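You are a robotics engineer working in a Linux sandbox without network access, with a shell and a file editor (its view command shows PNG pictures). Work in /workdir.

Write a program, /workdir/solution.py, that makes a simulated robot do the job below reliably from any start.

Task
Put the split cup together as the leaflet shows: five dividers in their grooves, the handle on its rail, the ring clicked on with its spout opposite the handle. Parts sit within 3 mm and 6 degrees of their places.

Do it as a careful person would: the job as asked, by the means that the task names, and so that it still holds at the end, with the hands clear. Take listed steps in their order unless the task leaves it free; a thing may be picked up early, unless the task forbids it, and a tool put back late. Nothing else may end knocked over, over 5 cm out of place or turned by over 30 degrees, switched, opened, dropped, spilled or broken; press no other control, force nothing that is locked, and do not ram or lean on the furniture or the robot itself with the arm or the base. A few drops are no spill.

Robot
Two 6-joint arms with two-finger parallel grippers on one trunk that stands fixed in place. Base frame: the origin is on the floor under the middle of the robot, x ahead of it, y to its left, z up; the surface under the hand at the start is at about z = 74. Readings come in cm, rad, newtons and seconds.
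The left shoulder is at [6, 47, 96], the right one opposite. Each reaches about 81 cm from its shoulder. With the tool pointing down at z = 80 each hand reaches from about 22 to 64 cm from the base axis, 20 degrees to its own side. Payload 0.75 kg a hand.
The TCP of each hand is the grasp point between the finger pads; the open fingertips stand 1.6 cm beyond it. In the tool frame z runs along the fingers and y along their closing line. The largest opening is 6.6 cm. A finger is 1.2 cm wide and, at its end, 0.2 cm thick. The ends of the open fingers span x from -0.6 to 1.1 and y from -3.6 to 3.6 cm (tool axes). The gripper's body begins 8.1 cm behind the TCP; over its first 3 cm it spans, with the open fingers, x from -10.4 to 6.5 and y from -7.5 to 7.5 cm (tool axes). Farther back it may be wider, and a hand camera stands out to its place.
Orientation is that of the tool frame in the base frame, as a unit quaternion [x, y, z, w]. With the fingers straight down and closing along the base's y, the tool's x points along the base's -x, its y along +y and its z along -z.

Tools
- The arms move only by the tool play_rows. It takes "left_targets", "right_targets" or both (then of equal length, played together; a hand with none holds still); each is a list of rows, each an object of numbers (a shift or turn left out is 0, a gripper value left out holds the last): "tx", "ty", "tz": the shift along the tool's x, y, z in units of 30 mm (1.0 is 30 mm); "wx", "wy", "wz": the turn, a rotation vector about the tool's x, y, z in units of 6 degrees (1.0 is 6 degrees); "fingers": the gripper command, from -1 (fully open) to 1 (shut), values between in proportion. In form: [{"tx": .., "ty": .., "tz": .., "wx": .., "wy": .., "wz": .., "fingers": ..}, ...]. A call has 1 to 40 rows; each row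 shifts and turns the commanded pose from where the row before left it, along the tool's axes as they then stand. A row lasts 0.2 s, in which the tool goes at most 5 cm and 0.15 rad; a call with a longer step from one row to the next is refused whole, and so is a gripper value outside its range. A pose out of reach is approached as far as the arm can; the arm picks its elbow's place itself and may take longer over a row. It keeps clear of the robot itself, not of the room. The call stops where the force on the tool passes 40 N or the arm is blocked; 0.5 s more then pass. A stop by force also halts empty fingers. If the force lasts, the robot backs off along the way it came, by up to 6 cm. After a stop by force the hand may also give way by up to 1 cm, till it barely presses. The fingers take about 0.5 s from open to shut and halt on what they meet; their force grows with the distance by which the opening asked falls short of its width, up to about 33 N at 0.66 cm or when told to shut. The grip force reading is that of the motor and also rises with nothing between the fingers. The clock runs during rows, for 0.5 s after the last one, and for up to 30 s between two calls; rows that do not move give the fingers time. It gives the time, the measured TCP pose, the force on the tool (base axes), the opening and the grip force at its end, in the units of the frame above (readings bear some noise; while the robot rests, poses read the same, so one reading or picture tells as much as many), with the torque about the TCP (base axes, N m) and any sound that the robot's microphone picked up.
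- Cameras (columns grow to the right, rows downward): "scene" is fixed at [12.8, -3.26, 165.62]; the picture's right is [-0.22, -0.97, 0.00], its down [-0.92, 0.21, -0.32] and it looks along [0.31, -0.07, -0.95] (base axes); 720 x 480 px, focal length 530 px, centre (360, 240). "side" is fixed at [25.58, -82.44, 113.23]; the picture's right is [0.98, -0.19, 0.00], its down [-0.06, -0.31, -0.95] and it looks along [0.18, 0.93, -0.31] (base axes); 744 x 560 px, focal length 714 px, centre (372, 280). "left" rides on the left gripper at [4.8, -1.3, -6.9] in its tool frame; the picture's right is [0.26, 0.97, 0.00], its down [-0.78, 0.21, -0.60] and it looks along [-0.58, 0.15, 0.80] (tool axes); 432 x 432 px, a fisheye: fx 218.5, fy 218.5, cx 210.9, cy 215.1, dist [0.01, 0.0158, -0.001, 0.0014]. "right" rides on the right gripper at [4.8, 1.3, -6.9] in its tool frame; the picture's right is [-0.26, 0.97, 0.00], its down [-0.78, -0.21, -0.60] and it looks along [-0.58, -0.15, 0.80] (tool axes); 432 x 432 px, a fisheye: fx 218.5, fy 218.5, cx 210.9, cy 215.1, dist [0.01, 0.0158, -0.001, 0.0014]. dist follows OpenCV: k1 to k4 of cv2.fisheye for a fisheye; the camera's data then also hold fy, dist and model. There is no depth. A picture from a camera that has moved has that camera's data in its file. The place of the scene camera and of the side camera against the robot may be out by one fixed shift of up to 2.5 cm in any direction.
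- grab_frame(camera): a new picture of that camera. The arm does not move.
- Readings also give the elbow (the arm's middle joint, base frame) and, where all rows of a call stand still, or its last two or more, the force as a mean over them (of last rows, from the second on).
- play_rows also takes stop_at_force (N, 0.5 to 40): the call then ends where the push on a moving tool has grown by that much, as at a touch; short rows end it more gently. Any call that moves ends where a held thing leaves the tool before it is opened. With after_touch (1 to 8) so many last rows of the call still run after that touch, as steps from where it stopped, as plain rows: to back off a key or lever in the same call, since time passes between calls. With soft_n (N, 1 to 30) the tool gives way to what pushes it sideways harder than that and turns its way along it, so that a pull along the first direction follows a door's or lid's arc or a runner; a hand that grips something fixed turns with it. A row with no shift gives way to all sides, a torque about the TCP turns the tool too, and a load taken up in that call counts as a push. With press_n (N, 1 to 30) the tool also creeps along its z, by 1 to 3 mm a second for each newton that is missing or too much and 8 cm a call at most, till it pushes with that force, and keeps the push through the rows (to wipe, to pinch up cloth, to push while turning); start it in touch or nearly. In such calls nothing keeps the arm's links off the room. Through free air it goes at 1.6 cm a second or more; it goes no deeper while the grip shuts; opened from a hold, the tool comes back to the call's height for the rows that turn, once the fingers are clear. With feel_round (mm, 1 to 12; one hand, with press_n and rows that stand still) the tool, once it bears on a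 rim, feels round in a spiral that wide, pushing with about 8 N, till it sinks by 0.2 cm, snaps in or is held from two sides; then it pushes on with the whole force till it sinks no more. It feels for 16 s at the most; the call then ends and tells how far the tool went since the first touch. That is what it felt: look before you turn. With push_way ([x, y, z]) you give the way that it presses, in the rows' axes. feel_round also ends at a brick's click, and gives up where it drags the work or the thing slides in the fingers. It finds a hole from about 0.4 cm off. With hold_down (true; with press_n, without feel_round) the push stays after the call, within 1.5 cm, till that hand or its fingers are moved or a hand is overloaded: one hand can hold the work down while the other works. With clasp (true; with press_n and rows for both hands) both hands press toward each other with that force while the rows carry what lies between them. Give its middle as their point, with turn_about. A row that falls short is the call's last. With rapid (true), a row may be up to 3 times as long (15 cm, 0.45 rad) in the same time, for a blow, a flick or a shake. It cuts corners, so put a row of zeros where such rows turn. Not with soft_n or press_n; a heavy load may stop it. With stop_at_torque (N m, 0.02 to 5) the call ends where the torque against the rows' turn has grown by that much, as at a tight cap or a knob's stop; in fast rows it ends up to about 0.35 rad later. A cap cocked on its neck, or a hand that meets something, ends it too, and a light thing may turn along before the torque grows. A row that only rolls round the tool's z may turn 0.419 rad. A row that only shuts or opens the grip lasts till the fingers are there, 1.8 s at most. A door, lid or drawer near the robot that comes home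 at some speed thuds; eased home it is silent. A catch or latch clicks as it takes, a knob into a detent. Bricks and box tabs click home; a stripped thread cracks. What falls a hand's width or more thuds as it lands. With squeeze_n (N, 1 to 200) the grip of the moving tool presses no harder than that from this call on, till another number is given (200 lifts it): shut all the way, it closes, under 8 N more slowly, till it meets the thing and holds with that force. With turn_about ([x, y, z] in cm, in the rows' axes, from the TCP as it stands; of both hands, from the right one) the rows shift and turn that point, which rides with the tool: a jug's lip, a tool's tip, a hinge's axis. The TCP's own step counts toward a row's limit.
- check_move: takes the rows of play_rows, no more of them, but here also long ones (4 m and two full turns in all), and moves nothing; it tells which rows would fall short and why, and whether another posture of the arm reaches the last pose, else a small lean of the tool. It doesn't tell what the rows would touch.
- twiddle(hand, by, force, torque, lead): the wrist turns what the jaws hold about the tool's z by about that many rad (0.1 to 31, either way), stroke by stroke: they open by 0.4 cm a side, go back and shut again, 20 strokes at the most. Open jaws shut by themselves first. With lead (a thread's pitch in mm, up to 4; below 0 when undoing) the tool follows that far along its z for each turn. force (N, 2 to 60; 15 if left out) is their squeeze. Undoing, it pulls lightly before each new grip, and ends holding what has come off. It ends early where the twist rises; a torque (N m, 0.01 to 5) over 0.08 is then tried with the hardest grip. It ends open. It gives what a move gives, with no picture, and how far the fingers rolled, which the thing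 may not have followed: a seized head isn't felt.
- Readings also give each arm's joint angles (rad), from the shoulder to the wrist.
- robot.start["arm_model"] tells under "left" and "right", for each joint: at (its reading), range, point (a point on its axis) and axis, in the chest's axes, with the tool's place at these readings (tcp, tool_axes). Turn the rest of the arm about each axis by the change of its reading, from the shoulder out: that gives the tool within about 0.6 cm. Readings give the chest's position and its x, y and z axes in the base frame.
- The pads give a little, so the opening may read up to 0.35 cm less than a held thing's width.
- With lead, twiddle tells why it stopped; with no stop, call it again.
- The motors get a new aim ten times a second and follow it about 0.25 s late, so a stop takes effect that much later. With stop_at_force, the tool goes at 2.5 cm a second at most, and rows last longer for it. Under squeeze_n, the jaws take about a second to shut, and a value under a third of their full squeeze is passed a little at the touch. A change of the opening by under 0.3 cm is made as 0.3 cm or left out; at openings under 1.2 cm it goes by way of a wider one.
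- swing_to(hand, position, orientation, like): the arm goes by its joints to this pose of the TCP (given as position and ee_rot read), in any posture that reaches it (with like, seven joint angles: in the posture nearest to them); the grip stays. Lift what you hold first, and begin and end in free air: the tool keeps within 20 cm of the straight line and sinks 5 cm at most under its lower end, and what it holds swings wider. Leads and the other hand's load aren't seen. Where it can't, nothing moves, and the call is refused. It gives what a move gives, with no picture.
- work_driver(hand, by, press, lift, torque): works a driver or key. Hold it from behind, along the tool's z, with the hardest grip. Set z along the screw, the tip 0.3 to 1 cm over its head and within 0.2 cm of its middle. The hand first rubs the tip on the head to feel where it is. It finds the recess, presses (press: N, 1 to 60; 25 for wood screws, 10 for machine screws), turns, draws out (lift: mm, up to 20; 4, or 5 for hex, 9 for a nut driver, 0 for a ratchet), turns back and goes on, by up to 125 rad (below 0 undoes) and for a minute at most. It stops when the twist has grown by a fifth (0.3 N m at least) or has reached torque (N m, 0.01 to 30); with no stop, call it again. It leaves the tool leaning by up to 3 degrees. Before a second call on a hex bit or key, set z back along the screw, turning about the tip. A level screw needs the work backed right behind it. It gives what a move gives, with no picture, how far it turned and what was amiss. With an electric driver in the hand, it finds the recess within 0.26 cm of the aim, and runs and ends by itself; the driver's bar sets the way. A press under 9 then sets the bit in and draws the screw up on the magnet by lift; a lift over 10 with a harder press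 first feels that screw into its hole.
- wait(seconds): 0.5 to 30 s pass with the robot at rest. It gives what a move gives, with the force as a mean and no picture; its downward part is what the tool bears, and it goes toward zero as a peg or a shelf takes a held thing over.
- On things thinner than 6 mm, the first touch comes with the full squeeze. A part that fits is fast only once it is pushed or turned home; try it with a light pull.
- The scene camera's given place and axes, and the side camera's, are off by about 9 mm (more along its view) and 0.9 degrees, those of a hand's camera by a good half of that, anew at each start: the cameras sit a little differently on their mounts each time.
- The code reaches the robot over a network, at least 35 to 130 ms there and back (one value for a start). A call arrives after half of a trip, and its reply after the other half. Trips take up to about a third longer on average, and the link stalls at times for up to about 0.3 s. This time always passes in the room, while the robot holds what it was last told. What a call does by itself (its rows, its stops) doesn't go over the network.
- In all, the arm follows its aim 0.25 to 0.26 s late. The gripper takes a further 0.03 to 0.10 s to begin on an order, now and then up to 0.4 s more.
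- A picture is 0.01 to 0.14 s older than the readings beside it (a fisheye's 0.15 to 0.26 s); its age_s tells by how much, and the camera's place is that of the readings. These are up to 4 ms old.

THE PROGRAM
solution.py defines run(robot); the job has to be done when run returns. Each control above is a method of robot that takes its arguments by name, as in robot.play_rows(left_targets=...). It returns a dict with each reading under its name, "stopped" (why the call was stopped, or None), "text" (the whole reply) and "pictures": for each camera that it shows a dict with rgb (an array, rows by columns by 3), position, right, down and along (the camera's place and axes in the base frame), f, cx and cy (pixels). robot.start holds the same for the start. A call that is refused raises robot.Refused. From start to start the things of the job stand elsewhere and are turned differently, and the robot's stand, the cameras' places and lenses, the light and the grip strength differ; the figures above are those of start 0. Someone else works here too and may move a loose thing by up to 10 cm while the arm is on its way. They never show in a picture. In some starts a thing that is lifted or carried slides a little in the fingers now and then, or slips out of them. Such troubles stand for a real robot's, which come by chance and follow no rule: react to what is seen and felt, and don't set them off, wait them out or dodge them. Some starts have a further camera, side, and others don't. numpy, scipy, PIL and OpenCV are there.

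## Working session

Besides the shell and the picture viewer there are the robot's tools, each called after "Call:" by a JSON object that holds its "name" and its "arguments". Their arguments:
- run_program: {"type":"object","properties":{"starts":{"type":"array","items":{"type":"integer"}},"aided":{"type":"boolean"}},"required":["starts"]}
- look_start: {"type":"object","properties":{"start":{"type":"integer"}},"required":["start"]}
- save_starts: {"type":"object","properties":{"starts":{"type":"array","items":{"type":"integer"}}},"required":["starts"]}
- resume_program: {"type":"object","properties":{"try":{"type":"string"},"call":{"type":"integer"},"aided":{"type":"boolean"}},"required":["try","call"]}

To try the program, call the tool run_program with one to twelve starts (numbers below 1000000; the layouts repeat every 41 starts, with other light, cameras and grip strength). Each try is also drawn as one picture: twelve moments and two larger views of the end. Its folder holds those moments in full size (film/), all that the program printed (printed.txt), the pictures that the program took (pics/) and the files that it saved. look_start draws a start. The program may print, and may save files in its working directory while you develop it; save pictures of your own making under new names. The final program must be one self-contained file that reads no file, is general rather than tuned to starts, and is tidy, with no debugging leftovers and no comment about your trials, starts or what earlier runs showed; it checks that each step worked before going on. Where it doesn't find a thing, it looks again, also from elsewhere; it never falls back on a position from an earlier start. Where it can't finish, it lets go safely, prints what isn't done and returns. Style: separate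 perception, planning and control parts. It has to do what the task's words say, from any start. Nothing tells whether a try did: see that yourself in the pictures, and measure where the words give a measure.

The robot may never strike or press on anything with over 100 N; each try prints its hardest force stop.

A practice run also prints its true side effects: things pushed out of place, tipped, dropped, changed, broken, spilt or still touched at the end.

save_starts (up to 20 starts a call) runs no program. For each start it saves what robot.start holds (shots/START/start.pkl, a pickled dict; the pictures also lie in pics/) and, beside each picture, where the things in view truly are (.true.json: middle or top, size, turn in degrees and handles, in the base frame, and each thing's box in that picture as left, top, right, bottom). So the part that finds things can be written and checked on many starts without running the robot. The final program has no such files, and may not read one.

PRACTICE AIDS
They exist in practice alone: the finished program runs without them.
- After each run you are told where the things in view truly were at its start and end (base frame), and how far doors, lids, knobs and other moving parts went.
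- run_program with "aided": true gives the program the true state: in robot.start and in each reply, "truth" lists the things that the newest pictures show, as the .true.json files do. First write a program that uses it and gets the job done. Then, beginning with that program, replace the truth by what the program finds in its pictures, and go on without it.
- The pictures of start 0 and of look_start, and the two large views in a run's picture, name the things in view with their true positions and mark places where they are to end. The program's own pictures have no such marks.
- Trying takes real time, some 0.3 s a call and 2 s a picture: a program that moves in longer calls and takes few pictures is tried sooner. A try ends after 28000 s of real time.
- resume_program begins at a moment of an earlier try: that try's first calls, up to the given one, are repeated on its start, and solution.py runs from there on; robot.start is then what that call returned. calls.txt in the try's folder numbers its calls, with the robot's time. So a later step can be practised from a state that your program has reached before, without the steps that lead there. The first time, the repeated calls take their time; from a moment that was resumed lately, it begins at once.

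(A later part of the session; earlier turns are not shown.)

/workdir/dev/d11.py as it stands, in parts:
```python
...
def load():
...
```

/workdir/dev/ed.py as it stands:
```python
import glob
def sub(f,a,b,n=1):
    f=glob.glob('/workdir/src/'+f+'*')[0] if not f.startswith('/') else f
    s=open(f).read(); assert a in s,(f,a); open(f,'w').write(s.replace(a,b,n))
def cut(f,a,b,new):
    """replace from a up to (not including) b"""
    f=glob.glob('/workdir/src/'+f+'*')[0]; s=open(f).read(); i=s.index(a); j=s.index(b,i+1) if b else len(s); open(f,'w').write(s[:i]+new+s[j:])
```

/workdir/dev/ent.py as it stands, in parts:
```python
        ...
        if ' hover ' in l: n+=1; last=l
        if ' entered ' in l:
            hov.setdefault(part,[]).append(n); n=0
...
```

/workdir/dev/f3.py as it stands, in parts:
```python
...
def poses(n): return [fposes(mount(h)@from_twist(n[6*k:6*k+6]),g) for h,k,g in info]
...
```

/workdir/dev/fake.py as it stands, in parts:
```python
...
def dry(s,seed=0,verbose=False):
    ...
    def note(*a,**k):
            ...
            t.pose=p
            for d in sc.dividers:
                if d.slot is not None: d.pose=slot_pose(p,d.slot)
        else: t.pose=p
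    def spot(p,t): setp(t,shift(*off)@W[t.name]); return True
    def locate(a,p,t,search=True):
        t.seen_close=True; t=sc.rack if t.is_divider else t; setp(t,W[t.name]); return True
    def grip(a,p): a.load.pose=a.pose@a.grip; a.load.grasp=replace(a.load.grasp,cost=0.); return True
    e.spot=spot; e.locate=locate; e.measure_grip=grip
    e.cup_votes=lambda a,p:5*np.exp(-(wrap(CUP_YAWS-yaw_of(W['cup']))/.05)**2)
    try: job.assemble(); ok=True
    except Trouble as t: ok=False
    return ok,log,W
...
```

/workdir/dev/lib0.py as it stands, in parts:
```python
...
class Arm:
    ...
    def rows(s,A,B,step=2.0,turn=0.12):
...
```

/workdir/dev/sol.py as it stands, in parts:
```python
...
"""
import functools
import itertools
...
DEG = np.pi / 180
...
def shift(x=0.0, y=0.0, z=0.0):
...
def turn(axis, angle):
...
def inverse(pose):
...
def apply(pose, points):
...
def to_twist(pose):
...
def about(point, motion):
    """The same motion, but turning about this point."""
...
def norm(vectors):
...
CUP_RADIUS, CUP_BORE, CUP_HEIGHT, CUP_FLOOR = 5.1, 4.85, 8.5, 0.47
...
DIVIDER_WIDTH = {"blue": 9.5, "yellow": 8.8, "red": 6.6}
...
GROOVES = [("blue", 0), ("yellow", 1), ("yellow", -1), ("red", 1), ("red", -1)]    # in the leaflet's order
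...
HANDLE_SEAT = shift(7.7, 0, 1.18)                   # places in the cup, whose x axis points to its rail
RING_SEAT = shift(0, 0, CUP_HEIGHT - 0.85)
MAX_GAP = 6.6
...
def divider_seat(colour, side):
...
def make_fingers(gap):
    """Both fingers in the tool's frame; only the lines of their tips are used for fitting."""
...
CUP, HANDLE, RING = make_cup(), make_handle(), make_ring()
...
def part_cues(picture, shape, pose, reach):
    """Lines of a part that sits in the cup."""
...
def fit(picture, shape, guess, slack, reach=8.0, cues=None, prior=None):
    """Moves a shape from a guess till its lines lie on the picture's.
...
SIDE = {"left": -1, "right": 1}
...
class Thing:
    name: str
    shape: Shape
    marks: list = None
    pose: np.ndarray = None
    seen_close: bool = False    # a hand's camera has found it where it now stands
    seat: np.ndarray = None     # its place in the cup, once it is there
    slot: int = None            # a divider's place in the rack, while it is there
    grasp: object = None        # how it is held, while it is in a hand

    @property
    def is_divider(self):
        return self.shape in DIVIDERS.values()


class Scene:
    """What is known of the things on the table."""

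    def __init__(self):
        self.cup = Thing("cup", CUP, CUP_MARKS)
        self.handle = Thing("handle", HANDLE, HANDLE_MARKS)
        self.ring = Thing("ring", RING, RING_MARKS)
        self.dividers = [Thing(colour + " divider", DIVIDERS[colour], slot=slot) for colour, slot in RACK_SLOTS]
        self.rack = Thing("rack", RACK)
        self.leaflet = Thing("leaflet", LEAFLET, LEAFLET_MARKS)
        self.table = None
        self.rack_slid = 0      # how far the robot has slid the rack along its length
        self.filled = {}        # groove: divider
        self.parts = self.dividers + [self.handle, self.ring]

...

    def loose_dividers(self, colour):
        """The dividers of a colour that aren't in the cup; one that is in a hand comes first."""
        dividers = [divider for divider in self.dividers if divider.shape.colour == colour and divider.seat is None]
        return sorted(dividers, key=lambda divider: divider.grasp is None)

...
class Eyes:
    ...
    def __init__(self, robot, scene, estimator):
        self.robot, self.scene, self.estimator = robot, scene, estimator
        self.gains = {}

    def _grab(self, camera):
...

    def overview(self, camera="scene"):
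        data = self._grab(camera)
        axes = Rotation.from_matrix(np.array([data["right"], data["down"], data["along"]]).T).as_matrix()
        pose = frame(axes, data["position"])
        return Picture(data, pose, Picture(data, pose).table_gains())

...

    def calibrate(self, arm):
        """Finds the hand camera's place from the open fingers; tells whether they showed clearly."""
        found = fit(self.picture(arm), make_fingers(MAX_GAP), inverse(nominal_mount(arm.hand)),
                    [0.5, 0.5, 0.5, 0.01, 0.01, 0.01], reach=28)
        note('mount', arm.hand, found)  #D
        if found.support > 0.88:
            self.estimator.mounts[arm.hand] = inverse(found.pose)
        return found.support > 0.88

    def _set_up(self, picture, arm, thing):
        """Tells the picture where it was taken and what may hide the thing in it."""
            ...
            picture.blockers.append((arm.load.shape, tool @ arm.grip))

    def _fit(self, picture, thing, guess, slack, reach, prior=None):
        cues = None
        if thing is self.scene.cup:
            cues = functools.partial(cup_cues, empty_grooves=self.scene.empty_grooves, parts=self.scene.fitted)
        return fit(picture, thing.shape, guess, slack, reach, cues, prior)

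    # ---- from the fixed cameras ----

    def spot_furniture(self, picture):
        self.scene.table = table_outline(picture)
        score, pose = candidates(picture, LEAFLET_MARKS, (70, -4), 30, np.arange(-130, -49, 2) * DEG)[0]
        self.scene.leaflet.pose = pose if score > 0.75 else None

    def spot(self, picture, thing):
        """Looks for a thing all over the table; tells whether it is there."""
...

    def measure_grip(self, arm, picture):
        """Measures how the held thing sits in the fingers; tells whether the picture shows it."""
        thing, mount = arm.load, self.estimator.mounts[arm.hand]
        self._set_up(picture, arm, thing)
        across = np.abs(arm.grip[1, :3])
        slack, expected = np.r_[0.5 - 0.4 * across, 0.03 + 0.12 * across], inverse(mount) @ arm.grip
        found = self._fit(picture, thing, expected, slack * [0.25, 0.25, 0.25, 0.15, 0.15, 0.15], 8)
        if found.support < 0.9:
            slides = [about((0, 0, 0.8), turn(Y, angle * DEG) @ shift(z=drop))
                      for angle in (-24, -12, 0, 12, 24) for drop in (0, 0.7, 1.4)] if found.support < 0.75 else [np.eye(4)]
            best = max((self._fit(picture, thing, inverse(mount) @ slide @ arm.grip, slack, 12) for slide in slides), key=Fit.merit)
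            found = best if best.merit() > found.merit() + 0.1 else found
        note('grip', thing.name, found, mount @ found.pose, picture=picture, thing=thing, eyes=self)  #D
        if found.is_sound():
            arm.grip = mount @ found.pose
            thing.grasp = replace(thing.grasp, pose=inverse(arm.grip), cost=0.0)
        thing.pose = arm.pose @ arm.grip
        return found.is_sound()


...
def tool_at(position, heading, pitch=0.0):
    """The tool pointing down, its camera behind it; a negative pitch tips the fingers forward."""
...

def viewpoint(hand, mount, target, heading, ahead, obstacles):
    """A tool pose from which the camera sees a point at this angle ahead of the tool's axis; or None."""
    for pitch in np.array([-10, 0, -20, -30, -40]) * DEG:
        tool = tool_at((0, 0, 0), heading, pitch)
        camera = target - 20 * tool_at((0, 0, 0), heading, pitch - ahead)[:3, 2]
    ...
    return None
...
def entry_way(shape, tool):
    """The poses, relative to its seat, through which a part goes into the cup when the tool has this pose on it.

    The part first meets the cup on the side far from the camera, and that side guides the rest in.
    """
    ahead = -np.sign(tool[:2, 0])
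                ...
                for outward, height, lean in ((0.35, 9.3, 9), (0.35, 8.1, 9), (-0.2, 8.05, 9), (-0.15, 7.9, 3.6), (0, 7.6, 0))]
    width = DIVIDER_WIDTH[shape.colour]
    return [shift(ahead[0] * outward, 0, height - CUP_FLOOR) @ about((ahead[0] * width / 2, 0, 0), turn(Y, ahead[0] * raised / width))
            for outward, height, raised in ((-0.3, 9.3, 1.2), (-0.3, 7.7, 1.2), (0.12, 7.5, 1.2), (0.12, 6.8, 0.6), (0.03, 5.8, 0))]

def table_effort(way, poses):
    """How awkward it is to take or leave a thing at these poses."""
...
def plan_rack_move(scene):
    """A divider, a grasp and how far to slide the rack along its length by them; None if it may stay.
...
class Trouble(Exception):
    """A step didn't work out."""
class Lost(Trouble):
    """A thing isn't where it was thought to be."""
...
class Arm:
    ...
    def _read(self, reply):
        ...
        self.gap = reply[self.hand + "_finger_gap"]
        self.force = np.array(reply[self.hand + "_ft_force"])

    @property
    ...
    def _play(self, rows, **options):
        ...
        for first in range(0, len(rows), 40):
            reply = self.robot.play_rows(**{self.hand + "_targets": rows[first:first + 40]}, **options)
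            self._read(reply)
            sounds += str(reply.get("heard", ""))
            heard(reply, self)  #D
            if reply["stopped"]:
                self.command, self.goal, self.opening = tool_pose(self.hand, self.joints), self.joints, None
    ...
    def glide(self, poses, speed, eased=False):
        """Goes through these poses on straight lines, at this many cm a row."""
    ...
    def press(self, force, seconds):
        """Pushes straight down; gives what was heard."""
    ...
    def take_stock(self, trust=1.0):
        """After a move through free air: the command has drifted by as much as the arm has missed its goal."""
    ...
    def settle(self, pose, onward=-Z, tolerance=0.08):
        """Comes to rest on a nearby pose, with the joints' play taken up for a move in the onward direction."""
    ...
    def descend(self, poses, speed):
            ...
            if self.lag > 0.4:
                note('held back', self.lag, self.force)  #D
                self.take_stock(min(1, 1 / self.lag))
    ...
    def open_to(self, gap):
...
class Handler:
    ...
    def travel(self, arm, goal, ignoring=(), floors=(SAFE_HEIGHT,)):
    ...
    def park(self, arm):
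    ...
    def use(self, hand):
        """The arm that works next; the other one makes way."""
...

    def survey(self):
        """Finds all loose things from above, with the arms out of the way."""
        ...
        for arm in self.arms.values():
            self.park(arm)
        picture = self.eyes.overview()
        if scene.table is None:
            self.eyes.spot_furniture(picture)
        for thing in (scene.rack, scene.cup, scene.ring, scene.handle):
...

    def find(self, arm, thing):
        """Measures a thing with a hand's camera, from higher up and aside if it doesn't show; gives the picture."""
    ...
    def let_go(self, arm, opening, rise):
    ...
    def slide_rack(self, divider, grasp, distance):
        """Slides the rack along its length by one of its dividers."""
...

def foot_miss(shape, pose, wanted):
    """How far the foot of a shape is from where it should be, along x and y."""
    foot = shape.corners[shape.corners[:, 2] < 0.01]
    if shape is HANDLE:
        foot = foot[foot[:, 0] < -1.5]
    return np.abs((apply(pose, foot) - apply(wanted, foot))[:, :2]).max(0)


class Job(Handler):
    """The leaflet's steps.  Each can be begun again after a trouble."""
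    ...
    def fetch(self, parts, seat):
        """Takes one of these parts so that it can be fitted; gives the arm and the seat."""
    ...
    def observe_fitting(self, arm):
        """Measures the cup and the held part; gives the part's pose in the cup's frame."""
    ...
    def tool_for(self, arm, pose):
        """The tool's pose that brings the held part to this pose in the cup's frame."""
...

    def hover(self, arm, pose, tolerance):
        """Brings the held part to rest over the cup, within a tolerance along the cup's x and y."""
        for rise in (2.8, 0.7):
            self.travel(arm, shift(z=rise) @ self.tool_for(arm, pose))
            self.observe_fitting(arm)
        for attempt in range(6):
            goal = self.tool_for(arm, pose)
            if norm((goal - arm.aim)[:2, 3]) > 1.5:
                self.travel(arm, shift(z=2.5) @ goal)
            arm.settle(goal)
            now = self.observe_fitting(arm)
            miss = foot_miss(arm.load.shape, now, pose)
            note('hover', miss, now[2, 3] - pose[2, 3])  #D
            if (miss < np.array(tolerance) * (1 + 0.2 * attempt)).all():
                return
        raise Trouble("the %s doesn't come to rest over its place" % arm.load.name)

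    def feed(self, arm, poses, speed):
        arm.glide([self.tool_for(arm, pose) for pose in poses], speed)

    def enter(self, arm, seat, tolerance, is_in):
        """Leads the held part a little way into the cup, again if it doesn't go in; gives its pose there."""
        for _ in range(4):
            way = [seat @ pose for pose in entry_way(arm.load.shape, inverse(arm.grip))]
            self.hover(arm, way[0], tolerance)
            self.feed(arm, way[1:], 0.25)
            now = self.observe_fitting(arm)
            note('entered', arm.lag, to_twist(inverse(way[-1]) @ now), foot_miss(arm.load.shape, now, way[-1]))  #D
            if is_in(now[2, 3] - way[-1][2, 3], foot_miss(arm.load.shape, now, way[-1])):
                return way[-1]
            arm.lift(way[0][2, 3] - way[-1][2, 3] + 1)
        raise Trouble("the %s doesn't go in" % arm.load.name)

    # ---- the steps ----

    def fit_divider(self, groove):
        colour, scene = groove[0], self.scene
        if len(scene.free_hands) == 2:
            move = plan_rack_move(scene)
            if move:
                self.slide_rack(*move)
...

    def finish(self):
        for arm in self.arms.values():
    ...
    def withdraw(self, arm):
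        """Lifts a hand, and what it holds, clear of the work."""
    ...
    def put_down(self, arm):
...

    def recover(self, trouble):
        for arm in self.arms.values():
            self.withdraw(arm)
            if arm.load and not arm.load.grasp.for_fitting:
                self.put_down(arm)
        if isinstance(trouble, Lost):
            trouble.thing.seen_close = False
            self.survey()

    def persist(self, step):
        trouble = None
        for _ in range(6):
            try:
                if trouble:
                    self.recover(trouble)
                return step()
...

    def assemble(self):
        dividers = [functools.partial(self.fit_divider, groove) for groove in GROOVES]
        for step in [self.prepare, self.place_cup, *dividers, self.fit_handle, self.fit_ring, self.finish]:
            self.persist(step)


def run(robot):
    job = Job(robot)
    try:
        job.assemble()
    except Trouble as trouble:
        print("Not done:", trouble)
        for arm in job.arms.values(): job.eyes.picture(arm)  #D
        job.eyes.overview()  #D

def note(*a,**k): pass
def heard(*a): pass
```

View /workdir/view/a.png

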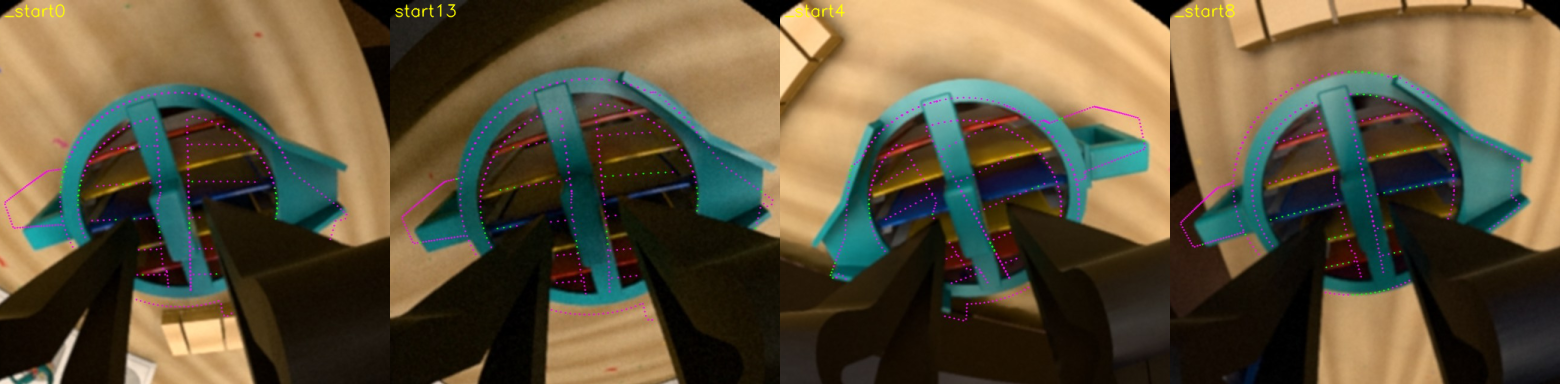

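```bash
cd /workdir/dev; cat > e.py <<'EOF'
from ed import *
# ---- entry in two stages
cut('40','    width = DIVIDER_WIDTH[shape.colour]\n    return [shift(ahead[0] * outward','def table_effort','''    width, poses = DIVIDER_WIDTH[shape.colour], []
    for outward, height, raised in ((-0.3, 9.3, 1.4), (-0.3, 7.8, 1.4), (0.2, 7.55, 1.4), (0.25, 7.1, 1.0), (0.15, 6.4, 0.4)):
        outward -= (CUP_HEIGHT - height) * raised / width * (outward > 0)       # its edge leans on the rim
        poses.append(shift(ahead[0] * outward, 0, height - CUP_FLOOR)
                     @ about((ahead[0] * width / 2, 0, 0), turn(Y, ahead[0] * raised / width)))
    return poses


''')
sub('40','''    The part first meets the cup on the side far from the camera, and that side guides the rest in.
''','''    At the third pose the part leans on the cup on one side only, and that side then guides the rest in.
''')
cut('60','def foot_miss','class Job','''def foot_miss(shape, pose, wanted):
    """How far the foot of a shape is from where it should be, along each axis."""
    foot = shape.corners[shape.corners[:, 2] < 0.01]
    if shape is HANDLE:
        foot = foot[foot[:, 0] < -1.5]
    return np.abs(apply(pose, foot) - apply(wanted, foot)).max(0)


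''')
cut('60','    def hover','    def finish','''    def hover(self, arm, pose, tolerance):
        """Brings the held part to rest over the cup, within a tolerance along the cup's axes."""
        for rise in (2.8, 0.7):
            self.travel(arm, shift(z=rise) @ self.tool_for(arm, pose))
            self.observe_fitting(arm)
        for attempt in range(6):
            goal = self.tool_for(arm, pose)
            if norm((goal - arm.aim)[:2, 3]) > 1.5:
                self.travel(arm, shift(z=2.5) @ goal)
            arm.settle(goal)
            miss = foot_miss(arm.load.shape, self.observe_fitting(arm), pose)
            note('hover', miss)  #D
            if (miss < np.array(tolerance) * (1 + 0.2 * attempt)).all():
                return
        raise Trouble("the %s doesn't come to rest over its place" % arm.load.name)

    def feed(self, arm, poses, speed):
        arm.glide([self.tool_for(arm, pose) for pose in poses], speed)

    def lead(self, arm, poses, tolerance, corrections=0):
        """Leads the held part slowly through these poses in the cup; tells whether it got to the last one."""
        self.feed(arm, poses, 0.25)
        for left in range(corrections, -1, -1):
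            now = self.observe_fitting(arm)
            miss = foot_miss(arm.load.shape, now, poses[-1])
            note('led' if corrections else 'entered', arm.lag, to_twist(inverse(poses[-1]) @ now), miss)  #D
            if (miss < tolerance).all() or not left or miss.max() > 0.8:
                break
            arm.take_stock(0.7)
            self.feed(arm, poses[-1:], 0.25)
        return (miss < tolerance).all()

    def enter(self, arm, seat, over, leaning, inside):
        """Leads the held part a little way into the cup, again if it doesn't go in; gives its pose there.

        over, leaning, inside: how closely it has to keep to its way at these three stages.
        """
        for _ in range(4):
            way = [seat @ pose for pose in entry_way(arm.load.shape, inverse(arm.grip))]
            self.hover(arm, way[0], over)
            if self.lead(arm, way[1:3], leaning, corrections=2) and self.lead(arm, way[3:], inside):
                return way[-1]
            self.withdraw(arm)
        raise Trouble("the %s doesn't go in" % arm.load.name)

    def leave_seated(self, arm, seat, opening, rise):
        """Lets go of a part in the cup and makes sure that it stays on its seat."""
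        part, cup = arm.load, self.scene.cup
        self.let_go(arm, opening, rise)
        part.seat = seat
        for picture in self.looks(arm):
            if part is self.scene.ring or self.eyes.locate(arm, picture, cup):
                if self.eyes.is_seated(arm, picture, part):
                    return
        part.seat = None
        raise Lost(part, "isn't on its seat")

    # ---- the steps ----

    def fit_divider(self, groove):
        colour, scene = groove[0], self.scene
        if len(scene.free_hands) == 2:
            move = plan_rack_move(scene)
            if move:
                self.slide_rack(*move)
        arm, seat = self.fetch(scene.loose_dividers(colour), divider_seat(*groove))
        entered = self.enter(arm, seat, (0.2, 0.12, 0.5), (0.22, 0.16, 0.3), (0.6, 0.3, 0.7))
        self.feed(arm, [entered, shift(z=5.2) @ seat, shift(z=0.8) @ seat], 0.5)
        note('down', arm.lag)  #D
        self.leave_seated(arm, seat, 0.9, 3)

    def fit_handle(self):
        arm, seat = self.fetch([self.scene.handle], HANDLE_SEAT)
        entered = self.enter(arm, seat, (0.15, 0.07, 0.5), (0.3, 0.15, 0.35), (0.3, 0.3, 0.8))
        self.feed(arm, [entered, shift(z=-0.2) @ seat], 0.5)
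        note('down', arm.lag)  #D
        if arm.lag > 0.5:
            arm.press(8, 1.6)
        self.leave_seated(arm, seat, 3.2, 5)

    def fit_ring(self):
        arm, seat = self.fetch([self.scene.ring], RING_SEAT)
        self.enter(arm, seat, (0.12, 0.2, 0.5), (0.3, 0.5, 0.7), (0.4, 0.4, 1.5))
        for force in (26, 30, 30):
            if "snap" in arm.press(force, 2.4) or foot_miss(RING, self.observe_fitting(arm), seat)[2] < 0.35:
                return self.leave_seated(arm, seat, 2.6, 5)
        raise Trouble("the ring doesn't click on")

''')
cut('60','    def find','    def view','''    def looks(self, arm):
        """Pictures from where a hand is, and then from higher up and aside."""
        yield self.eyes.picture(arm)
        for aside, up in ((2, 2), (-5, 5)):
            self.travel(arm, shift(z=up) @ arm.aim @ shift(y=aside * SIDE[arm.hand]))
            yield self.eyes.picture(arm)

    def find(self, arm, thing):
        """Measures a thing with a hand's camera; gives the picture."""
        for picture in self.looks(arm):
            if self.eyes.locate(arm, picture, thing):
                return picture
        raise Lost(thing)

''')
cut('35','    @property\n    def empty_grooves','    @property\n    def fitted','''    @property
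    def empty_grooves(self):
        taken = [divider.seat[1, 3] for divider in self.dividers if divider.seat is not None]
        return [groove for groove in GROOVES if divider_seat(*groove)[1, 3] not in taken]

''')
sub('35','''        self.filled = {}        # groove: divider
''','')
sub('35','''    def measure_grip(''','''    def is_seated(self, arm, picture, part):
        """Whether the picture shows a part on its seat in the cup."""
        self._set_up(picture, arm, part)
        pivot, expected = shift(*part.shape.pivot), inverse(picture.pose) @ self.scene.cup.pose @ part.seat
        slack = [0.01, 0.05, 0.05, 0.002, 0.01, 0.01] if part.is_divider else [0.4, 0.4, 0.4, 0.04, 0.04, 0.1]
        found = fit(picture, part.shape, expected, slack, 10, lambda picture, *where: part_cues(picture, part.shape, *where))
        miss = to_twist(inverse(expected @ pivot) @ found.pose @ pivot)
        note('seated', part.name, found, miss)  #D
        return found.support > 0.55 and found.count >= 8 and (np.abs(miss) < [0.5, 0.5, 0.55, 0.07, 0.07, 6 * DEG]).all()

    def measure_grip(''')
sub('10','RING_SEAT = shift(0, 0, CUP_HEIGHT - 0.85)','RING_SEAT = shift(0, 0, CUP_HEIGHT - 0.7)')
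sub('50','''        self.force = np.array(reply[self.hand + "_ft_force"])
''','')
sub('50',"note('held back', self.lag, self.force)","note('held back', self.lag)")
sub('50','''            reply = self.robot.play_rows(**{self.hand + "_targets": rows[first:first + 40]}, **options)
''','''            try:
                reply = self.robot.play_rows(**{self.hand + "_targets": rows[first:first + 40]}, **options)
            except self.robot.Refused as refusal:
                reply = {**self.robot.wait(seconds=0.5), "stopped": str(refusal)}
''')
# ---- searching from elsewhere
cut('60','    def survey','    def looks','''    def overviews(self, skip):
        """Pictures of the table from the fixed cameras and then from the hands, leaving out the first few."""
        views = [(camera, None) for camera in self.eyes.fixed_cameras]
        views += [(hand, y * SIDE[hand]) for y in (-18, -2, -36) for hand in self.scene.free_hands]
        for camera, y in views[skip % len(views):]:
            if y is None:
                for arm in self.arms.values():
                    self.park(arm)
                yield self.eyes.overview(camera)
            else:
                arm = self.use(camera)
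                arm.open_to(MAX_GAP)
                self.travel(arm, tool_at((36, y, 104), 0, -25 * DEG))
                yield self.eyes.hand_overview(arm)

    def survey(self, things, skip=0):
        """Finds these things wherever they stand on the table."""
        for picture in self.overviews(skip):
            if self.scene.table is None:
                self.eyes.spot_furniture(picture)
            things = [thing for thing in things if not self.eyes.spot(picture, thing)]
            if not things:
                return
        raise Trouble("the %s can't be found" % things[0].name)

''')
sub('60','''            self.park(arm)
        self.survey()

    def stand_cup''','''            self.park(arm)
        self.survey(self.scene.loose_things)

    def stand_cup''')
sub('35','''    def loose_dividers(''','''    @property
    def loose_things(self):
        """What stands on the table by itself and is still needed."""
        things = [self.rack] * bool(self.racked) + [self.cup, self.ring, self.handle]
        return [thing for thing in things if thing.seat is None and not thing.grasp]

    def loose_dividers(''')
sub('35','''    def overview(self, camera="scene"):''','''    def overview(self, camera):''')
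sub('35','''        self.gains = {}
''','''        self.fixed_cameras = [camera for camera in ("scene", "side") if camera in robot.start["pictures"]]
        self.gains = {}
''')
sub('35','''    def calibrate(self, arm):''','''    def hand_overview(self, arm):
        picture = self.picture(arm)
        picture.blockers = [(make_fingers(MAX_GAP), inverse(self.estimator.mounts[arm.hand]))]
        return picture

    def calibrate(self, arm):''')
sub('35','''    # ---- from the fixed cameras ----''','''    # ---- from afar ----''')
sub('35','''    grasp: object = None        # how it is held, while it is in a hand
''','''    grasp: object = None        # how it is held, while it is in a hand
    times_lost: int = 0
''')
cut('60','    def recover','    def persist','''    def recover(self, trouble):
        scene = self.scene
        for arm in self.arms.values():
            self.withdraw(arm)
            if arm.load and not arm.load.grasp.for_fitting:
                self.put_down(arm)
        if isinstance(trouble, Lost):
            lost = trouble.thing
            lost.seen_close = False
            lost.times_lost += 1
            self.survey(scene.loose_things)
            if lost.times_lost > 1:
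                self.survey([scene.rack if lost.is_divider else lost], skip=lost.times_lost - 1)

''')
cut('60','    def assemble',None,'''    def assemble(self):
        dividers = [functools.partial(self.fit_divider, groove) for groove in GROOVES]
        for step in [self.prepare, self.place_cup, *dividers, self.fit_handle, self.fit_ring, self.finish]:
            self.persist(step)

    def give_up(self):
        """Leaves what is held on the table and takes the hands away, as far as that can be done."""
        for arm in self.arms.values():
            for step in (self.withdraw, self.put_down, self.park):
                if arm.load or step != self.put_down:
                    with contextlib.suppress(Trouble):
                        step(arm)


def run(robot):
    job = Job(robot)
    try:
        job.assemble()
        print("The split cup is put together.")
    except Trouble as trouble:
        for arm in job.arms.values(): job.eyes.picture(arm)  #D
        job.give_up()
        job.eyes.overview("scene")  #D
        missing = [part.name for part in job.scene.parts if part.seat is None]
        print("Stopped because %s.  Not fitted: %s." % (trouble, ", ".join(missing) or "nothing"))
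''')
sub('00','import functools','import contextlib\nimport functools')
sub('/workdir/dev/fake.py',"e.spot=spot;","e.is_seated=lambda *a:True; e.spot=spot;")
sub('/workdir/dev/ent.py',"if ' entered ' in l:","if ' entered ' in l or ' led ' in l: ALL.setdefault((part if part in('ring','handle') else 'div',l.split()[1]),[]).append(ast.literal_eval(l[l.rindex('['):]))\n        if ' entered ' in l:")
sub('/workdir/dev/ent.py',"tot={};","ALL={};tot={};")
open('/workdir/dev/ent.py','a').write("for k,v in sorted(ALL.items()): print(k,len(v),*np.percentile(v,[50,90,100],axis=0).round(2))\n")
EOF
python3 e.py; python3 build.py h_log.py; python3 fake.py 'range(6)' '[0]' a
```

```text
0 0 True bR0.5 yR0.5 yR0.9 rR0.5 rR0.6 hR0.4 rR0.7 [35.0, -11.0] -19 6s
1 0 True cR*0.5 bL0.3 yL0.3 rL0.4 hR0.6 rR0.4 [34.0, -2.0] -58 6s
2 0 True cL*1.7 bL1.2 yL1.4 rL1.9 rL1.6 hR2.2 rR0.1 [31.0, -10.0] -72 5s
3 0 True cL*0.4 bL0.7 yL0.6 yL0.7 rL0.7 hL*0.5 hL0.2 rR0.6 [26.0, 4.0] -91 8s
4 0 True cL*0.2 bL0.8 yL0.7 yL0.9 rL0.8 rL0.9 hL1.5 rR1.1 [33.0, 4.0] -63 4s
5 0 True bL1.0 yL0.9 yL1.1 rL1.0 hL*2.0 hL1.0 rR0.4 [31.0, 0.0] -120 6s
bad 0
```

Call:
{"name": "run_program", "arguments": {"starts": [14,15,17,18,19,20,21,22,23,25,26,27], "aided": true}}

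```text
start 14: the program ran to its end; ended at 736 s after 446 calls; force stops 0; side effects: none; picture: runs/022_start14/film.png
truly, at the start (base frame, cm): split cup middle [42.6, -2.7, 78.2], turned 141.0 degrees; blue divider middle [40.2, 16.1, 78.5], turned -72.0 degrees; yellow divider middle [48.4, 18.7, 78.5], turned -72.0 degrees; yellow divider middle [32.4, 13.6, 78.5], turned -72.0 degrees; red divider middle [36.2, 14.8, 78.5], turned -72.0 degrees; red divider middle [44.2, 17.4, 78.5], turned -72.0 degrees; cup handle middle [24.8, 9.7, 76.9], turned -38.0 degrees; spout ring middle [43.9, -30.2, 75.3], turned 175.0 degrees; divider rack middle [40.3, 16.1, 75.1], turned -72.0 degrees; split cup leaflet middle [66.0, 0.6, 87.3], turned -89.0 degrees; red painting middle [32.6, 50.0, 74.8], turned -96.0 degrees; purple painting middle [45.6, 50.0, 74.8], turned -82.0 degrees
truly, at the end (base frame, cm): split cup middle [37.0, -2.7, 78.2], turned 166.0 degrees; blue divider middle [37.7, -2.9, 78.4], turned -14.0 degrees; yellow divider middle [38.1, -1.3, 78.4], turned -15.0 degrees; yellow divider middle [37.2, -4.6, 78.4], turned -14.0 degrees; red divider middle [36.9, -6.1, 78.4], turned 166.0 degrees; red divider middle [38.5, 0.3, 78.4], turned -15.0 degrees; cup handle middle [30.1, -1.0, 78.1], turned 166.0 degrees; spout ring middle [38.4, -3.3, 83.2], turned 153.0 degrees; red painting middle [32.6, 50.0, 74.8], turned -96.0 degrees; purple painting middle [45.6, 50.0, 74.8], turned -82.0 degrees; hub disc middle [50.6, -78.5, 74.7], turned -90.0 degrees; spindle knob middle [57.6, -72.5, 74.9], turned -90.0 degrees
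trouble: the ring doesn't click on
trouble: the ring doesn't click on
trouble: the ring doesn't click on
trouble: the ring isn't on its seat
trouble: the cup isn't where it was
trouble: the cup isn't where it was
Stopped because the cup isn't where it was.  Not fitted: ring.
calls 446 t 735.7 cpu 73

start 15: the program ran to its end; ended at 782 s after 430 calls; force stops 0; side effects: none; picture: runs/022_start15/film.png
truly, at the start (base frame, cm): split cup middle [45.7, -7.6, 78.2], turned -117.0 degrees; blue divider middle [29.3, 15.3, 78.5], turned -113.0 degrees; yellow divider middle [37.2, 11.9, 78.5], turned -113.0 degrees; yellow divider middle [21.7, 18.5, 78.5], turned -113.0 degrees; red divider middle [25.4, 17.0, 78.5], turned -113.0 degrees; red divider middle [33.1, 13.7, 78.5], turned -113.0 degrees; cup handle middle [27.1, -32.5, 76.9], turned 143.0 degrees; spout ring middle [26.1, -15.6, 75.3], turned 94.0 degrees; divider rack middle [29.4, 15.3, 75.1], turned -113.0 degrees; split cup leaflet middle [71.4, -8.9, 87.3], turned -89.0 degrees
truly, at the end (base frame, cm): split cup middle [50.0, -14.3, 78.2], turned -121.0 degrees; blue divider middle [50.3, -13.8, 78.4], turned -121.0 degrees; yellow divider middle [51.9, -14.7, 78.4], turned -121.0 degrees; yellow divider middle [48.9, -13.0, 78.4], turned -121.0 degrees; red divider middle [47.5, -12.1, 78.4], turned -121.0 degrees; red divider middle [53.1, -15.6, 78.4], turned -121.0 degrees; cup handle middle [46.4, -20.4, 78.1], turned -121.0 degrees; spout ring middle [50.9, -13.0, 83.1], turned -121.0 degrees; red painting middle [27.6, 50.0, 74.8], turned -96.0 degrees; purple painting middle [40.6, 50.0, 74.8], turned -82.0 degrees; hub disc middle [45.6, -78.5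, 74.7], turned -90.0 degrees; spindle knob middle [52.6, -72.5, 74.9], turned -90.0 degrees
trouble: the ring isn't on its seat
trouble: the cup can't be found
trouble: the ring isn't where it was
trouble: the cup can't be found
trouble: the ring isn't where it was
trouble: the cup can't be found
Stopped because the cup can't be found.  Not fitted: ring.
calls 430 t 781.9 cpu 53

start 17: the program ran to its end; ended at 558 s after 338 calls; force stops 0; side effects: none; picture: runs/022_start17/film.png
truly, at the start (base frame, cm): split cup middle [26.8, 3.9, 78.2], turned -89.0 degrees; blue divider middle [39.5, 30.1, 78.5], turned -60.0 degrees; yellow divider middle [47.0, 34.4, 78.5], turned -60.0 degrees; yellow divider middle [32.3, 26.1, 78.5], turned -60.0 degrees; red divider middle [35.8, 28.0, 78.5], turned -60.0 degrees; red divider middle [43.1, 32.2, 78.5], turned -60.0 degrees; cup handle middle [40.0, 9.6, 76.9], turned 120.0 degrees; spout ring middle [45.4, -13.4, 75.3], turned 79.0 degrees; divider rack middle [39.6, 30.2, 75.1], turned -60.0 degrees; split cup leaflet middle [67.7, 12.9, 87.3], turned -84.0 degrees
truly, at the end (base frame, cm): split cup middle [30.4, 1.8, 78.2], turned -117.0 degrees; blue divider middle [30.7, 2.4, 78.4], turned -117.0 degrees; yellow divider middle [32.2, 1.6, 78.4], turned -117.0 degrees; yellow divider middle [29.2, 3.2, 78.4], turned -117.0 degrees; red divider middle [27.7, 3.9, 78.4], turned -117.0 degrees; red divider middle [33.7, 0.9, 78.4], turned -117.0 degrees; cup handle middle [27.1, -4.5, 78.1], turned -117.0 degrees; spout ring middle [31.1, 3.2, 83.1], turned -117.0 degrees; red painting middle [27.6, 65.0, 74.8], turned -96.0 degrees; purple painting middle [40.6, 65.0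, 74.8], turned -82.0 degrees; hub disc middle [45.6, -63.5, 74.7], turned -90.0 degrees; spindle knob middle [52.6, -57.5, 74.9], turned -90.0 degrees; divider rack middle [39.6, 30.1, 75.1], turned -60.0 degrees
The split cup is put together.
calls 338 t 558.0 cpu 49

start 18: the program ran to its end; ended at 560 s after 316 calls; force stops 0; side effects: none; picture: runs/022_start18/film.png
truly, at the start (base frame, cm): split cup middle [41.3, -15.9, 78.2], turned 84.0 degrees; blue divider middle [34.5, 11.0, 78.5], turned -101.0 degrees; yellow divider middle [43.0, 9.4, 78.5], turned -101.0 degrees; yellow divider middle [26.5, 12.6, 78.5], turned -101.0 degrees; red divider middle [30.4, 11.8, 78.5], turned -101.0 degrees; red divider middle [38.6, 10.2, 78.5], turned -101.0 degrees; cup handle middle [39.5, -3.2, 76.9], turned -77.0 degrees; spout ring middle [32.9, -34.2, 75.3], turned 137.0 degrees; divider rack middle [34.6, 11.0, 75.1], turned -101.0 degrees; split cup leaflet middle [67.1, -7.7, 87.3], turned -92.0 degrees; red painting middle [27.6, 45.0, 74.8], turned -96.0 degrees; purple painting middle [40.6, 45.0, 74.8], turned -82.0 degrees
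truly, at the end (base frame, cm): split cup middle [42.0, -15.1, 78.2], turned 86.0 degrees; blue divider middle [41.9, -15.7, 78.4], turned -94.0 degrees; yellow divider middle [43.6, -15.9, 78.4], turned -94.0 degrees; yellow divider middle [40.2, -15.6, 78.4], turned -94.0 degrees; red divider middle [38.6, -15.5, 78.4], turned -94.0 degrees; red divider middle [45.2, -16.1, 78.4], turned -94.0 degrees; cup handle middle [42.5, -8.1, 78.1], turned 86.0 degrees; spout ring middle [41.8, -16.7, 83.1], turned 85.0 degrees; red painting middle [27.6, 45.0, 74.8], turned -96.0 degrees; purple painting middle [40.6, 45.0, 74.8], turned -82.0 degrees; spindle knob middle [52.6, -77.5, 74.9], turned -90.0 degrees; hub disc middle [45.6, -83.5, 74.7], turned -90.0 degrees
The split cup is put together.
calls 316 t 559.6 cpu 39

start 19: the program ran to its end; ended at 567 s after 348 calls; force stops 0; side effects: none; picture: runs/022_start19/film.png
truly, at the start (base frame, cm): split cup middle [45.0, -6.8, 78.2], turned -63.0 degrees; blue divider middle [37.9, 15.4, 78.5], turned -128.0 degrees; yellow divider middle [44.7, 10.2, 78.5], turned -128.0 degrees; yellow divider middle [31.4, 20.4, 78.5], turned -128.0 degrees; red divider middle [34.6, 18.0, 78.5], turned -128.0 degrees; red divider middle [41.2, 12.9, 78.5], turned -128.0 degrees; cup handle middle [27.4, -28.0, 76.9], turned -110.0 degrees; spout ring middle [47.0, -27.5, 75.3], turned -12.0 degrees; divider rack middle [38.0, 15.4, 75.1], turned -128.0 degrees; split cup leaflet middle [71.0, 1.6, 87.3], turned -106.0 degrees
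truly, at the end (base frame, cm): split cup middle [30.8, -5.9, 78.2], turned -62.0 degrees; blue divider middle [30.4, -5.2, 78.4], turned -62.0 degrees; yellow divider middle [32.0, -4.5, 78.4], turned -62.0 degrees; yellow divider middle [29.0, -6.1, 78.4], turned -62.0 degrees; red divider middle [27.5, -6.9, 78.4], turned -62.0 degrees; red divider middle [33.5, -3.9, 78.4], turned -63.0 degrees; cup handle middle [34.0, -12.1, 78.1], turned -62.0 degrees; spout ring middle [30.0, -4.5, 83.1], turned -63.0 degrees; purple painting middle [45.6, 55.0, 74.8], turned -82.0 degrees; hub disc middle [50.6, -73.5, 74.7], turned -90.0 degrees; spindle knob middle [57.6, -67.5, 74.9], turned -90.0 degrees
The split cup is put together.
calls 348 t 566.8 cpu 48

start 20: the program ran to its end; ended at 856 s after 432 calls; force stops 0; side effects: none; picture: runs/022_start20/film.png
truly, at the start (base frame, cm): split cup middle [45.6, -17.2, 78.2], turned -41.0 degrees; blue divider middle [31.5, 15.1, 78.5], turned -104.0 degrees; yellow divider middle [39.9, 13.0, 78.5], turned -104.0 degrees; yellow divider middle [23.6, 17.1, 78.5], turned -104.0 degrees; red divider middle [27.5, 16.1, 78.5], turned -104.0 degrees; red divider middle [35.6, 14.1, 78.5], turned -104.0 degrees; cup handle middle [28.2, -7.1, 76.9], turned 110.0 degrees; spout ring middle [33.6, -38.3, 75.3], turned 14.0 degrees; divider rack middle [31.6, 15.1, 75.1], turned -104.0 degrees; split cup leaflet middle [67.0, -17.6, 87.3], turned -95.0 degrees
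truly, at the end (base frame, cm): split cup middle [46.3, -16.4, 78.2], turned -41.0 degrees; blue divider middle [45.8, -15.9, 78.4], turned 139.0 degrees; yellow divider middle [44.6, -17.2, 78.4], turned 139.0 degrees; yellow divider middle [46.9, -14.6, 78.4], turned 139.0 degrees; red divider middle [48.0, -13.5, 78.4], turned 139.0 degrees; red divider middle [43.7, -18.4, 78.4], turned 139.0 degrees; cup handle middle [51.6, -21.0, 78.1], turned -41.0 degrees; spout ring middle [45.1, -15.3, 83.1], turned -41.0 degrees; red painting middle [27.6, 50.0, 74.8], turned -96.0 degrees; purple painting middle [40.6, 50.0, 74.8], turned -82.0 degrees; hub disc middle [45.6, -78.5, 74.7], turned -90.0 degrees; spindle knob middle [52.6, -72.5, 74.9], turned -90.0 degrees
trouble: the ring isn't on its seat
trouble: the cup can't be found
trouble: the ring isn't where it was
trouble: the ring can't be found
trouble: the ring isn't where it was
trouble: the ring can't be found
Stopped because the ring can't be found.  Not fitted: ring.
calls 432 t 856.1 cpu 55

start 21: the program ran to its end; ended at 467 s after 280 calls; force stops 0; side effects: none; picture: runs/022_start21/film.png
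truly, at the start (base frame, cm): split cup middle [24.5, -4.5, 78.2], turned -84.0 degrees; blue divider middle [42.5, 7.2, 78.5], turned -94.0 degrees; yellow divider middle [51.1, 6.6, 78.5], turned -94.0 degrees; yellow divider middle [34.4, 7.8, 78.5], turned -94.0 degrees; red divider middle [38.3, 7.6, 78.5], turned -94.0 degrees; red divider middle [46.7, 6.9, 78.5], turned -94.0 degrees; cup handle middle [40.0, -14.6, 76.9], turned 131.0 degrees; spout ring middle [41.1, -26.2, 75.3], turned -160.0 degrees; divider rack middle [42.6, 7.2, 75.1], turned -94.0 degrees; split cup leaflet middle [66.6, -11.8, 87.3], turned -93.0 degrees
truly, at the end (base frame, cm): split cup middle [24.9, -5.5, 78.2], turned -85.0 degrees; blue divider middle [24.8, -4.9, 78.4], turned -84.0 degrees; yellow divider middle [23.1, -5.1, 78.4], turned -85.0 degrees; yellow divider middle [26.5, -4.7, 78.4], turned -85.0 degrees; red divider middle [21.5, -5.2, 78.4], turned -85.0 degrees; red divider middle [28.1, -4.6, 78.4], turned -85.0 degrees; cup handle middle [25.6, -12.5, 78.1], turned -83.0 degrees; spout ring middle [24.7, -3.9, 83.1], turned -85.0 degrees; red painting middle [27.6, 50.0, 74.8], turned -96.0 degrees; purple painting middle [40.6, 50.0, 74.8], turned -82.0 degrees; hub disc middle [45.6, -78.5, 74.7], turned -90.0 degrees
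The split cup is put together.
calls 280 t 466.8 cpu 32

start 22: the program ran to its end; ended at 553 s after 327 calls; force stops 0; side effects: none; picture: runs/022_start22/film.png
truly, at the start (base frame, cm): split cup middle [31.6, -3.7, 78.2], turned 81.0 degrees; blue divider middle [41.0, 24.0, 78.5], turned -54.0 degrees; yellow divider middle [47.9, 29.0, 78.5], turned -54.0 degrees; yellow divider middle [34.3, 19.2, 78.5], turned -54.0 degrees; red divider middle [37.6, 21.5, 78.5], turned -54.0 degrees; red divider middle [44.4, 26.5, 78.5], turned -54.0 degrees; cup handle middle [33.2, -17.9, 76.9], turned 60.0 degrees; spout ring middle [47.4, -12.3, 75.3], turned -109.0 degrees; divider rack middle [41.0, 24.1, 75.1], turned -54.0 degrees
truly, at the end (base frame, cm): split cup middle [33.5, -5.2, 78.2], turned 109.0 degrees; blue divider middle [33.7, -5.8, 78.4], turned -71.0 degrees; yellow divider middle [32.1, -6.4, 78.4], turned -71.0 degrees; yellow divider middle [35.4, -5.2, 78.4], turned -71.0 degrees; red divider middle [36.8, -4.7, 78.4], turned -71.0 degrees; red divider middle [30.6, -6.9, 78.4], turned -71.0 degrees; cup handle middle [31.2, 1.5, 78.1], turned 109.0 degrees; spout ring middle [34.0, -6.7, 83.1], turned 109.0 degrees; red painting middle [32.6, 65.0, 74.8], turned -96.0 degrees; purple painting middle [45.6, 65.0, 74.8], turned -82.0 degrees; hub disc middle [50.6, -63.5, 74.7], turned -90.0 degrees; spindle knob middle [57.6, -57.5, 74.9], turned -90.0 degrees
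trouble: the cup has to be taken another way
The split cup is put together.
calls 327 t 553.4 cpu 47

start 23: the program ran to its end; ended at 691 s after 378 calls; force stops 0; side effects: none; picture: runs/022_start23/film.png
truly, at the start (base frame, cm): split cup middle [25.7, 3.3, 78.2], turned -20.0 degrees; blue divider middle [37.2, 20.0, 78.5], turned -115.0 degrees; yellow divider middle [45.0, 16.4, 78.5], turned -115.0 degrees; yellow divider middle [29.7, 23.5, 78.5], turned -115.0 degrees; red divider middle [33.4, 21.8, 78.5], turned -115.0 degrees; red divider middle [41.0, 18.3, 78.5], turned -115.0 degrees; cup handle middle [33.3, -9.3, 76.9], turned 88.0 degrees; spout ring middle [35.0, -26.3, 75.3], turned 175.0 degrees; divider rack middle [37.3, 20.0, 75.1], turned -115.0 degrees; split cup leaflet middle [64.8, -8.3, 87.3], turned -95.0 degrees
truly, at the end (base frame, cm): split cup middle [27.6, 3.2, 78.2], turned -21.0 degrees; blue divider middle [26.9, 3.4, 78.4], turned -21.0 degrees; yellow divider middle [27.5, 5.0, 78.4], turned -21.0 degrees; yellow divider middle [26.4, 1.8, 78.4], turned -21.0 degrees; red divider middle [25.8, 0.3, 78.4], turned -21.0 degrees; red divider middle [28.1, 6.5, 78.4], turned -21.0 degrees; cup handle middle [34.2, 0.7, 78.1], turned -21.0 degrees; spout ring middle [26.1, 3.8, 83.1], turned -21.0 degrees; red painting middle [27.6, 55.0, 74.8], turned -96.0 degrees; purple painting middle [40.6, 55.0, 74.8], turned -82.0 degrees; hub disc middle [45.6, -73.5, 74.7], turned -90.0 degrees; spindle knob middle [52.6, -67.5, 74.9], turned -90.0 degrees
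trouble: the ring isn't on its seat
trouble: the ring isn't where it was
trouble: the cup can't be found
trouble: the ring isn't where it was
trouble: the cup can't be found
trouble: the ring isn't where it was
Stopped because the ring isn't where it was.  Not fitted: ring.
calls 378 t 690.7 cpu 47

start 25: the program ran to its end; ended at 722 s after 411 calls; force stops 0; side effects: none; picture: runs/022_start25/film.png
truly, at the start (base frame, cm): split cup middle [42.3, 0.8, 78.2], turned -86.0 degrees; blue divider middle [29.8, 20.8, 78.5], turned -116.0 degrees; yellow divider middle [37.6, 17.0, 78.5], turned -116.0 degrees; yellow divider middle [22.4, 24.3, 78.5], turned -116.0 degrees; red divider middle [26.0, 22.6, 78.5], turned -116.0 degrees; red divider middle [33.6, 19.0, 78.5], turned -116.0 degrees; cup handle middle [24.8, -5.5, 76.9], turned 174.0 degrees; spout ring middle [40.2, -23.7, 75.3], turned -143.0 degrees; divider rack middle [29.9, 20.7, 75.1], turned -116.0 degrees; purple painting middle [40.6, 55.0, 74.8], turned -82.0 degrees; red painting middle [27.6, 55.0, 74.8], turned -96.0 degrees; teal squeeze bottle middle [76.6, 39.5, 81.9], turned -90.0 degrees; orange squeeze bottle middle [78.1, 32.0, 81.9], turned -90.0 degrees
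truly, at the end (base frame, cm): split cup middle [43.7, 0.3, 78.2], turned -85.0 degrees; blue divider middle [43.6, 1.0, 78.4], turned -85.0 degrees; yellow divider middle [45.3, 1.1, 78.4], turned -85.0 degrees; yellow divider middle [42.0, 0.7, 78.4], turned -85.0 degrees; red divider middle [40.4, 0.7, 78.4], turned -85.0 degrees; red divider middle [46.9, 1.2, 78.4], turned -84.0 degrees; cup handle middle [44.4, -6.8, 78.1], turned -85.0 degrees; spout ring middle [43.6, 1.9, 83.1], turned -85.0 degrees; red painting middle [27.6, 55.0, 74.8], turned -96.0 degrees; purple painting middle [40.6, 55.0, 74.8], turned -82.0 degrees; hub disc middle [45.6, -73.5, 74.7], turned -90.0 degrees; spindle knob middle [52.6, -67.5, 74.9], turned -90.0 degrees
trouble: the ring isn't on its seat
trouble: the cup isn't where it was
trouble: the cup isn't where it was
trouble: the cup can't be found
trouble: the cup isn't where it was
trouble: the cup can't be found
Stopped because the cup can't be found.  Not fitted: ring.
calls 411 t 722.1 cpu 49

start 26: the program ran to its end; ended at 548 s after 325 calls; force stops 0; side effects: none; picture: runs/022_start26/film.png
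truly, at the start (base frame, cm): split cup middle [46.5, -18.0, 78.2], turned -166.0 degrees; blue divider middle [43.9, 9.5, 78.5], turned -57.0 degrees; yellow divider middle [51.1, 14.1, 78.5], turned -57.0 degrees; yellow divider middle [36.9, 5.0, 78.5], turned -57.0 degrees; red divider middle [40.3, 7.2, 78.5], turned -57.0 degrees; red divider middle [47.4, 11.7, 78.5], turned -57.0 degrees; cup handle middle [30.5, -30.3, 76.9], turned 126.0 degrees; spout ring middle [44.9, -35.9, 75.3], turned -67.0 degrees; divider rack middle [43.9, 9.5, 75.1], turned -57.0 degrees
truly, at the end (base frame, cm): split cup middle [34.5, -10.9, 78.2], turned -66.0 degrees; blue divider middle [34.2, -10.3, 78.4], turned -66.0 degrees; yellow divider middle [35.8, -9.5, 78.4], turned -66.0 degrees; yellow divider middle [32.6, -10.9, 78.4], turned -66.0 degrees; red divider middle [31.1, -11.6, 78.4], turned -66.0 degrees; red divider middle [37.2, -8.9, 78.4], turned -66.0 degrees; cup handle middle [37.3, -17.3, 78.1], turned -66.0 degrees; spout ring middle [33.8, -9.4, 83.1], turned -67.0 degrees; red painting middle [37.6, 50.0, 74.8], turned -96.0 degrees; purple painting middle [50.6, 50.0, 74.8], turned -82.0 degrees
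trouble: the cup has to be taken another way
The split cup is put together.
calls 325 t 547.6 cpu 40

start 27: the program ran to its end; ended at 525 s after 312 calls; force stops 0; side effects: none; picture: runs/022_start27/film.png
truly, at the start (base frame, cm): split cup middle [48.0, -7.1, 78.2], turned -54.0 degrees; blue divider middle [48.5, 15.0, 78.5], turned -80.0 degrees; yellow divider middle [57.0, 16.5, 78.5], turned -80.0 degrees; yellow divider middle [40.5, 13.5, 78.5], turned -80.0 degrees; red divider middle [44.4, 14.2, 78.5], turned -80.0 degrees; red divider middle [52.7, 15.7, 78.5], turned -80.0 degrees; cup handle middle [40.1, -27.1, 76.9], turned 40.0 degrees; spout ring middle [51.6, -25.9, 75.3], turned -3.0 degrees; divider rack middle [48.6, 15.0, 75.1], turned -80.0 degrees; red painting middle [37.6, 50.0, 74.8], turned -96.0 degrees; purple painting middle [50.6, 50.0, 74.8], turned -82.0 degrees
truly, at the end (base frame, cm): split cup middle [38.0, -5.3, 78.2], turned -78.0 degrees; blue divider middle [37.9, -4.6, 78.4], turned -78.0 degrees; yellow divider middle [36.2, -5.0, 78.4], turned -78.0 degrees; yellow divider middle [39.6, -4.3, 78.4], turned -78.0 degrees; red divider middle [34.7, -5.5, 78.4], turned -77.0 degrees; red divider middle [41.1, -3.9, 78.4], turned -78.0 degrees; cup handle middle [39.6, -12.2, 78.1], turned -78.0 degrees; spout ring middle [37.7, -3.7, 83.1], turned -78.0 degrees; red painting middle [37.6, 50.0, 74.8], turned -96.0 degrees; purple painting middle [50.6, 50.0, 74.8], turned -82.0 degrees; hub disc middle [55.6, -78.5, 74.7], turned -90.0 degrees
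trouble: the cup slipped out of the fingers
The split cup is put together.
calls 312 t 525.0 cpu 39
```

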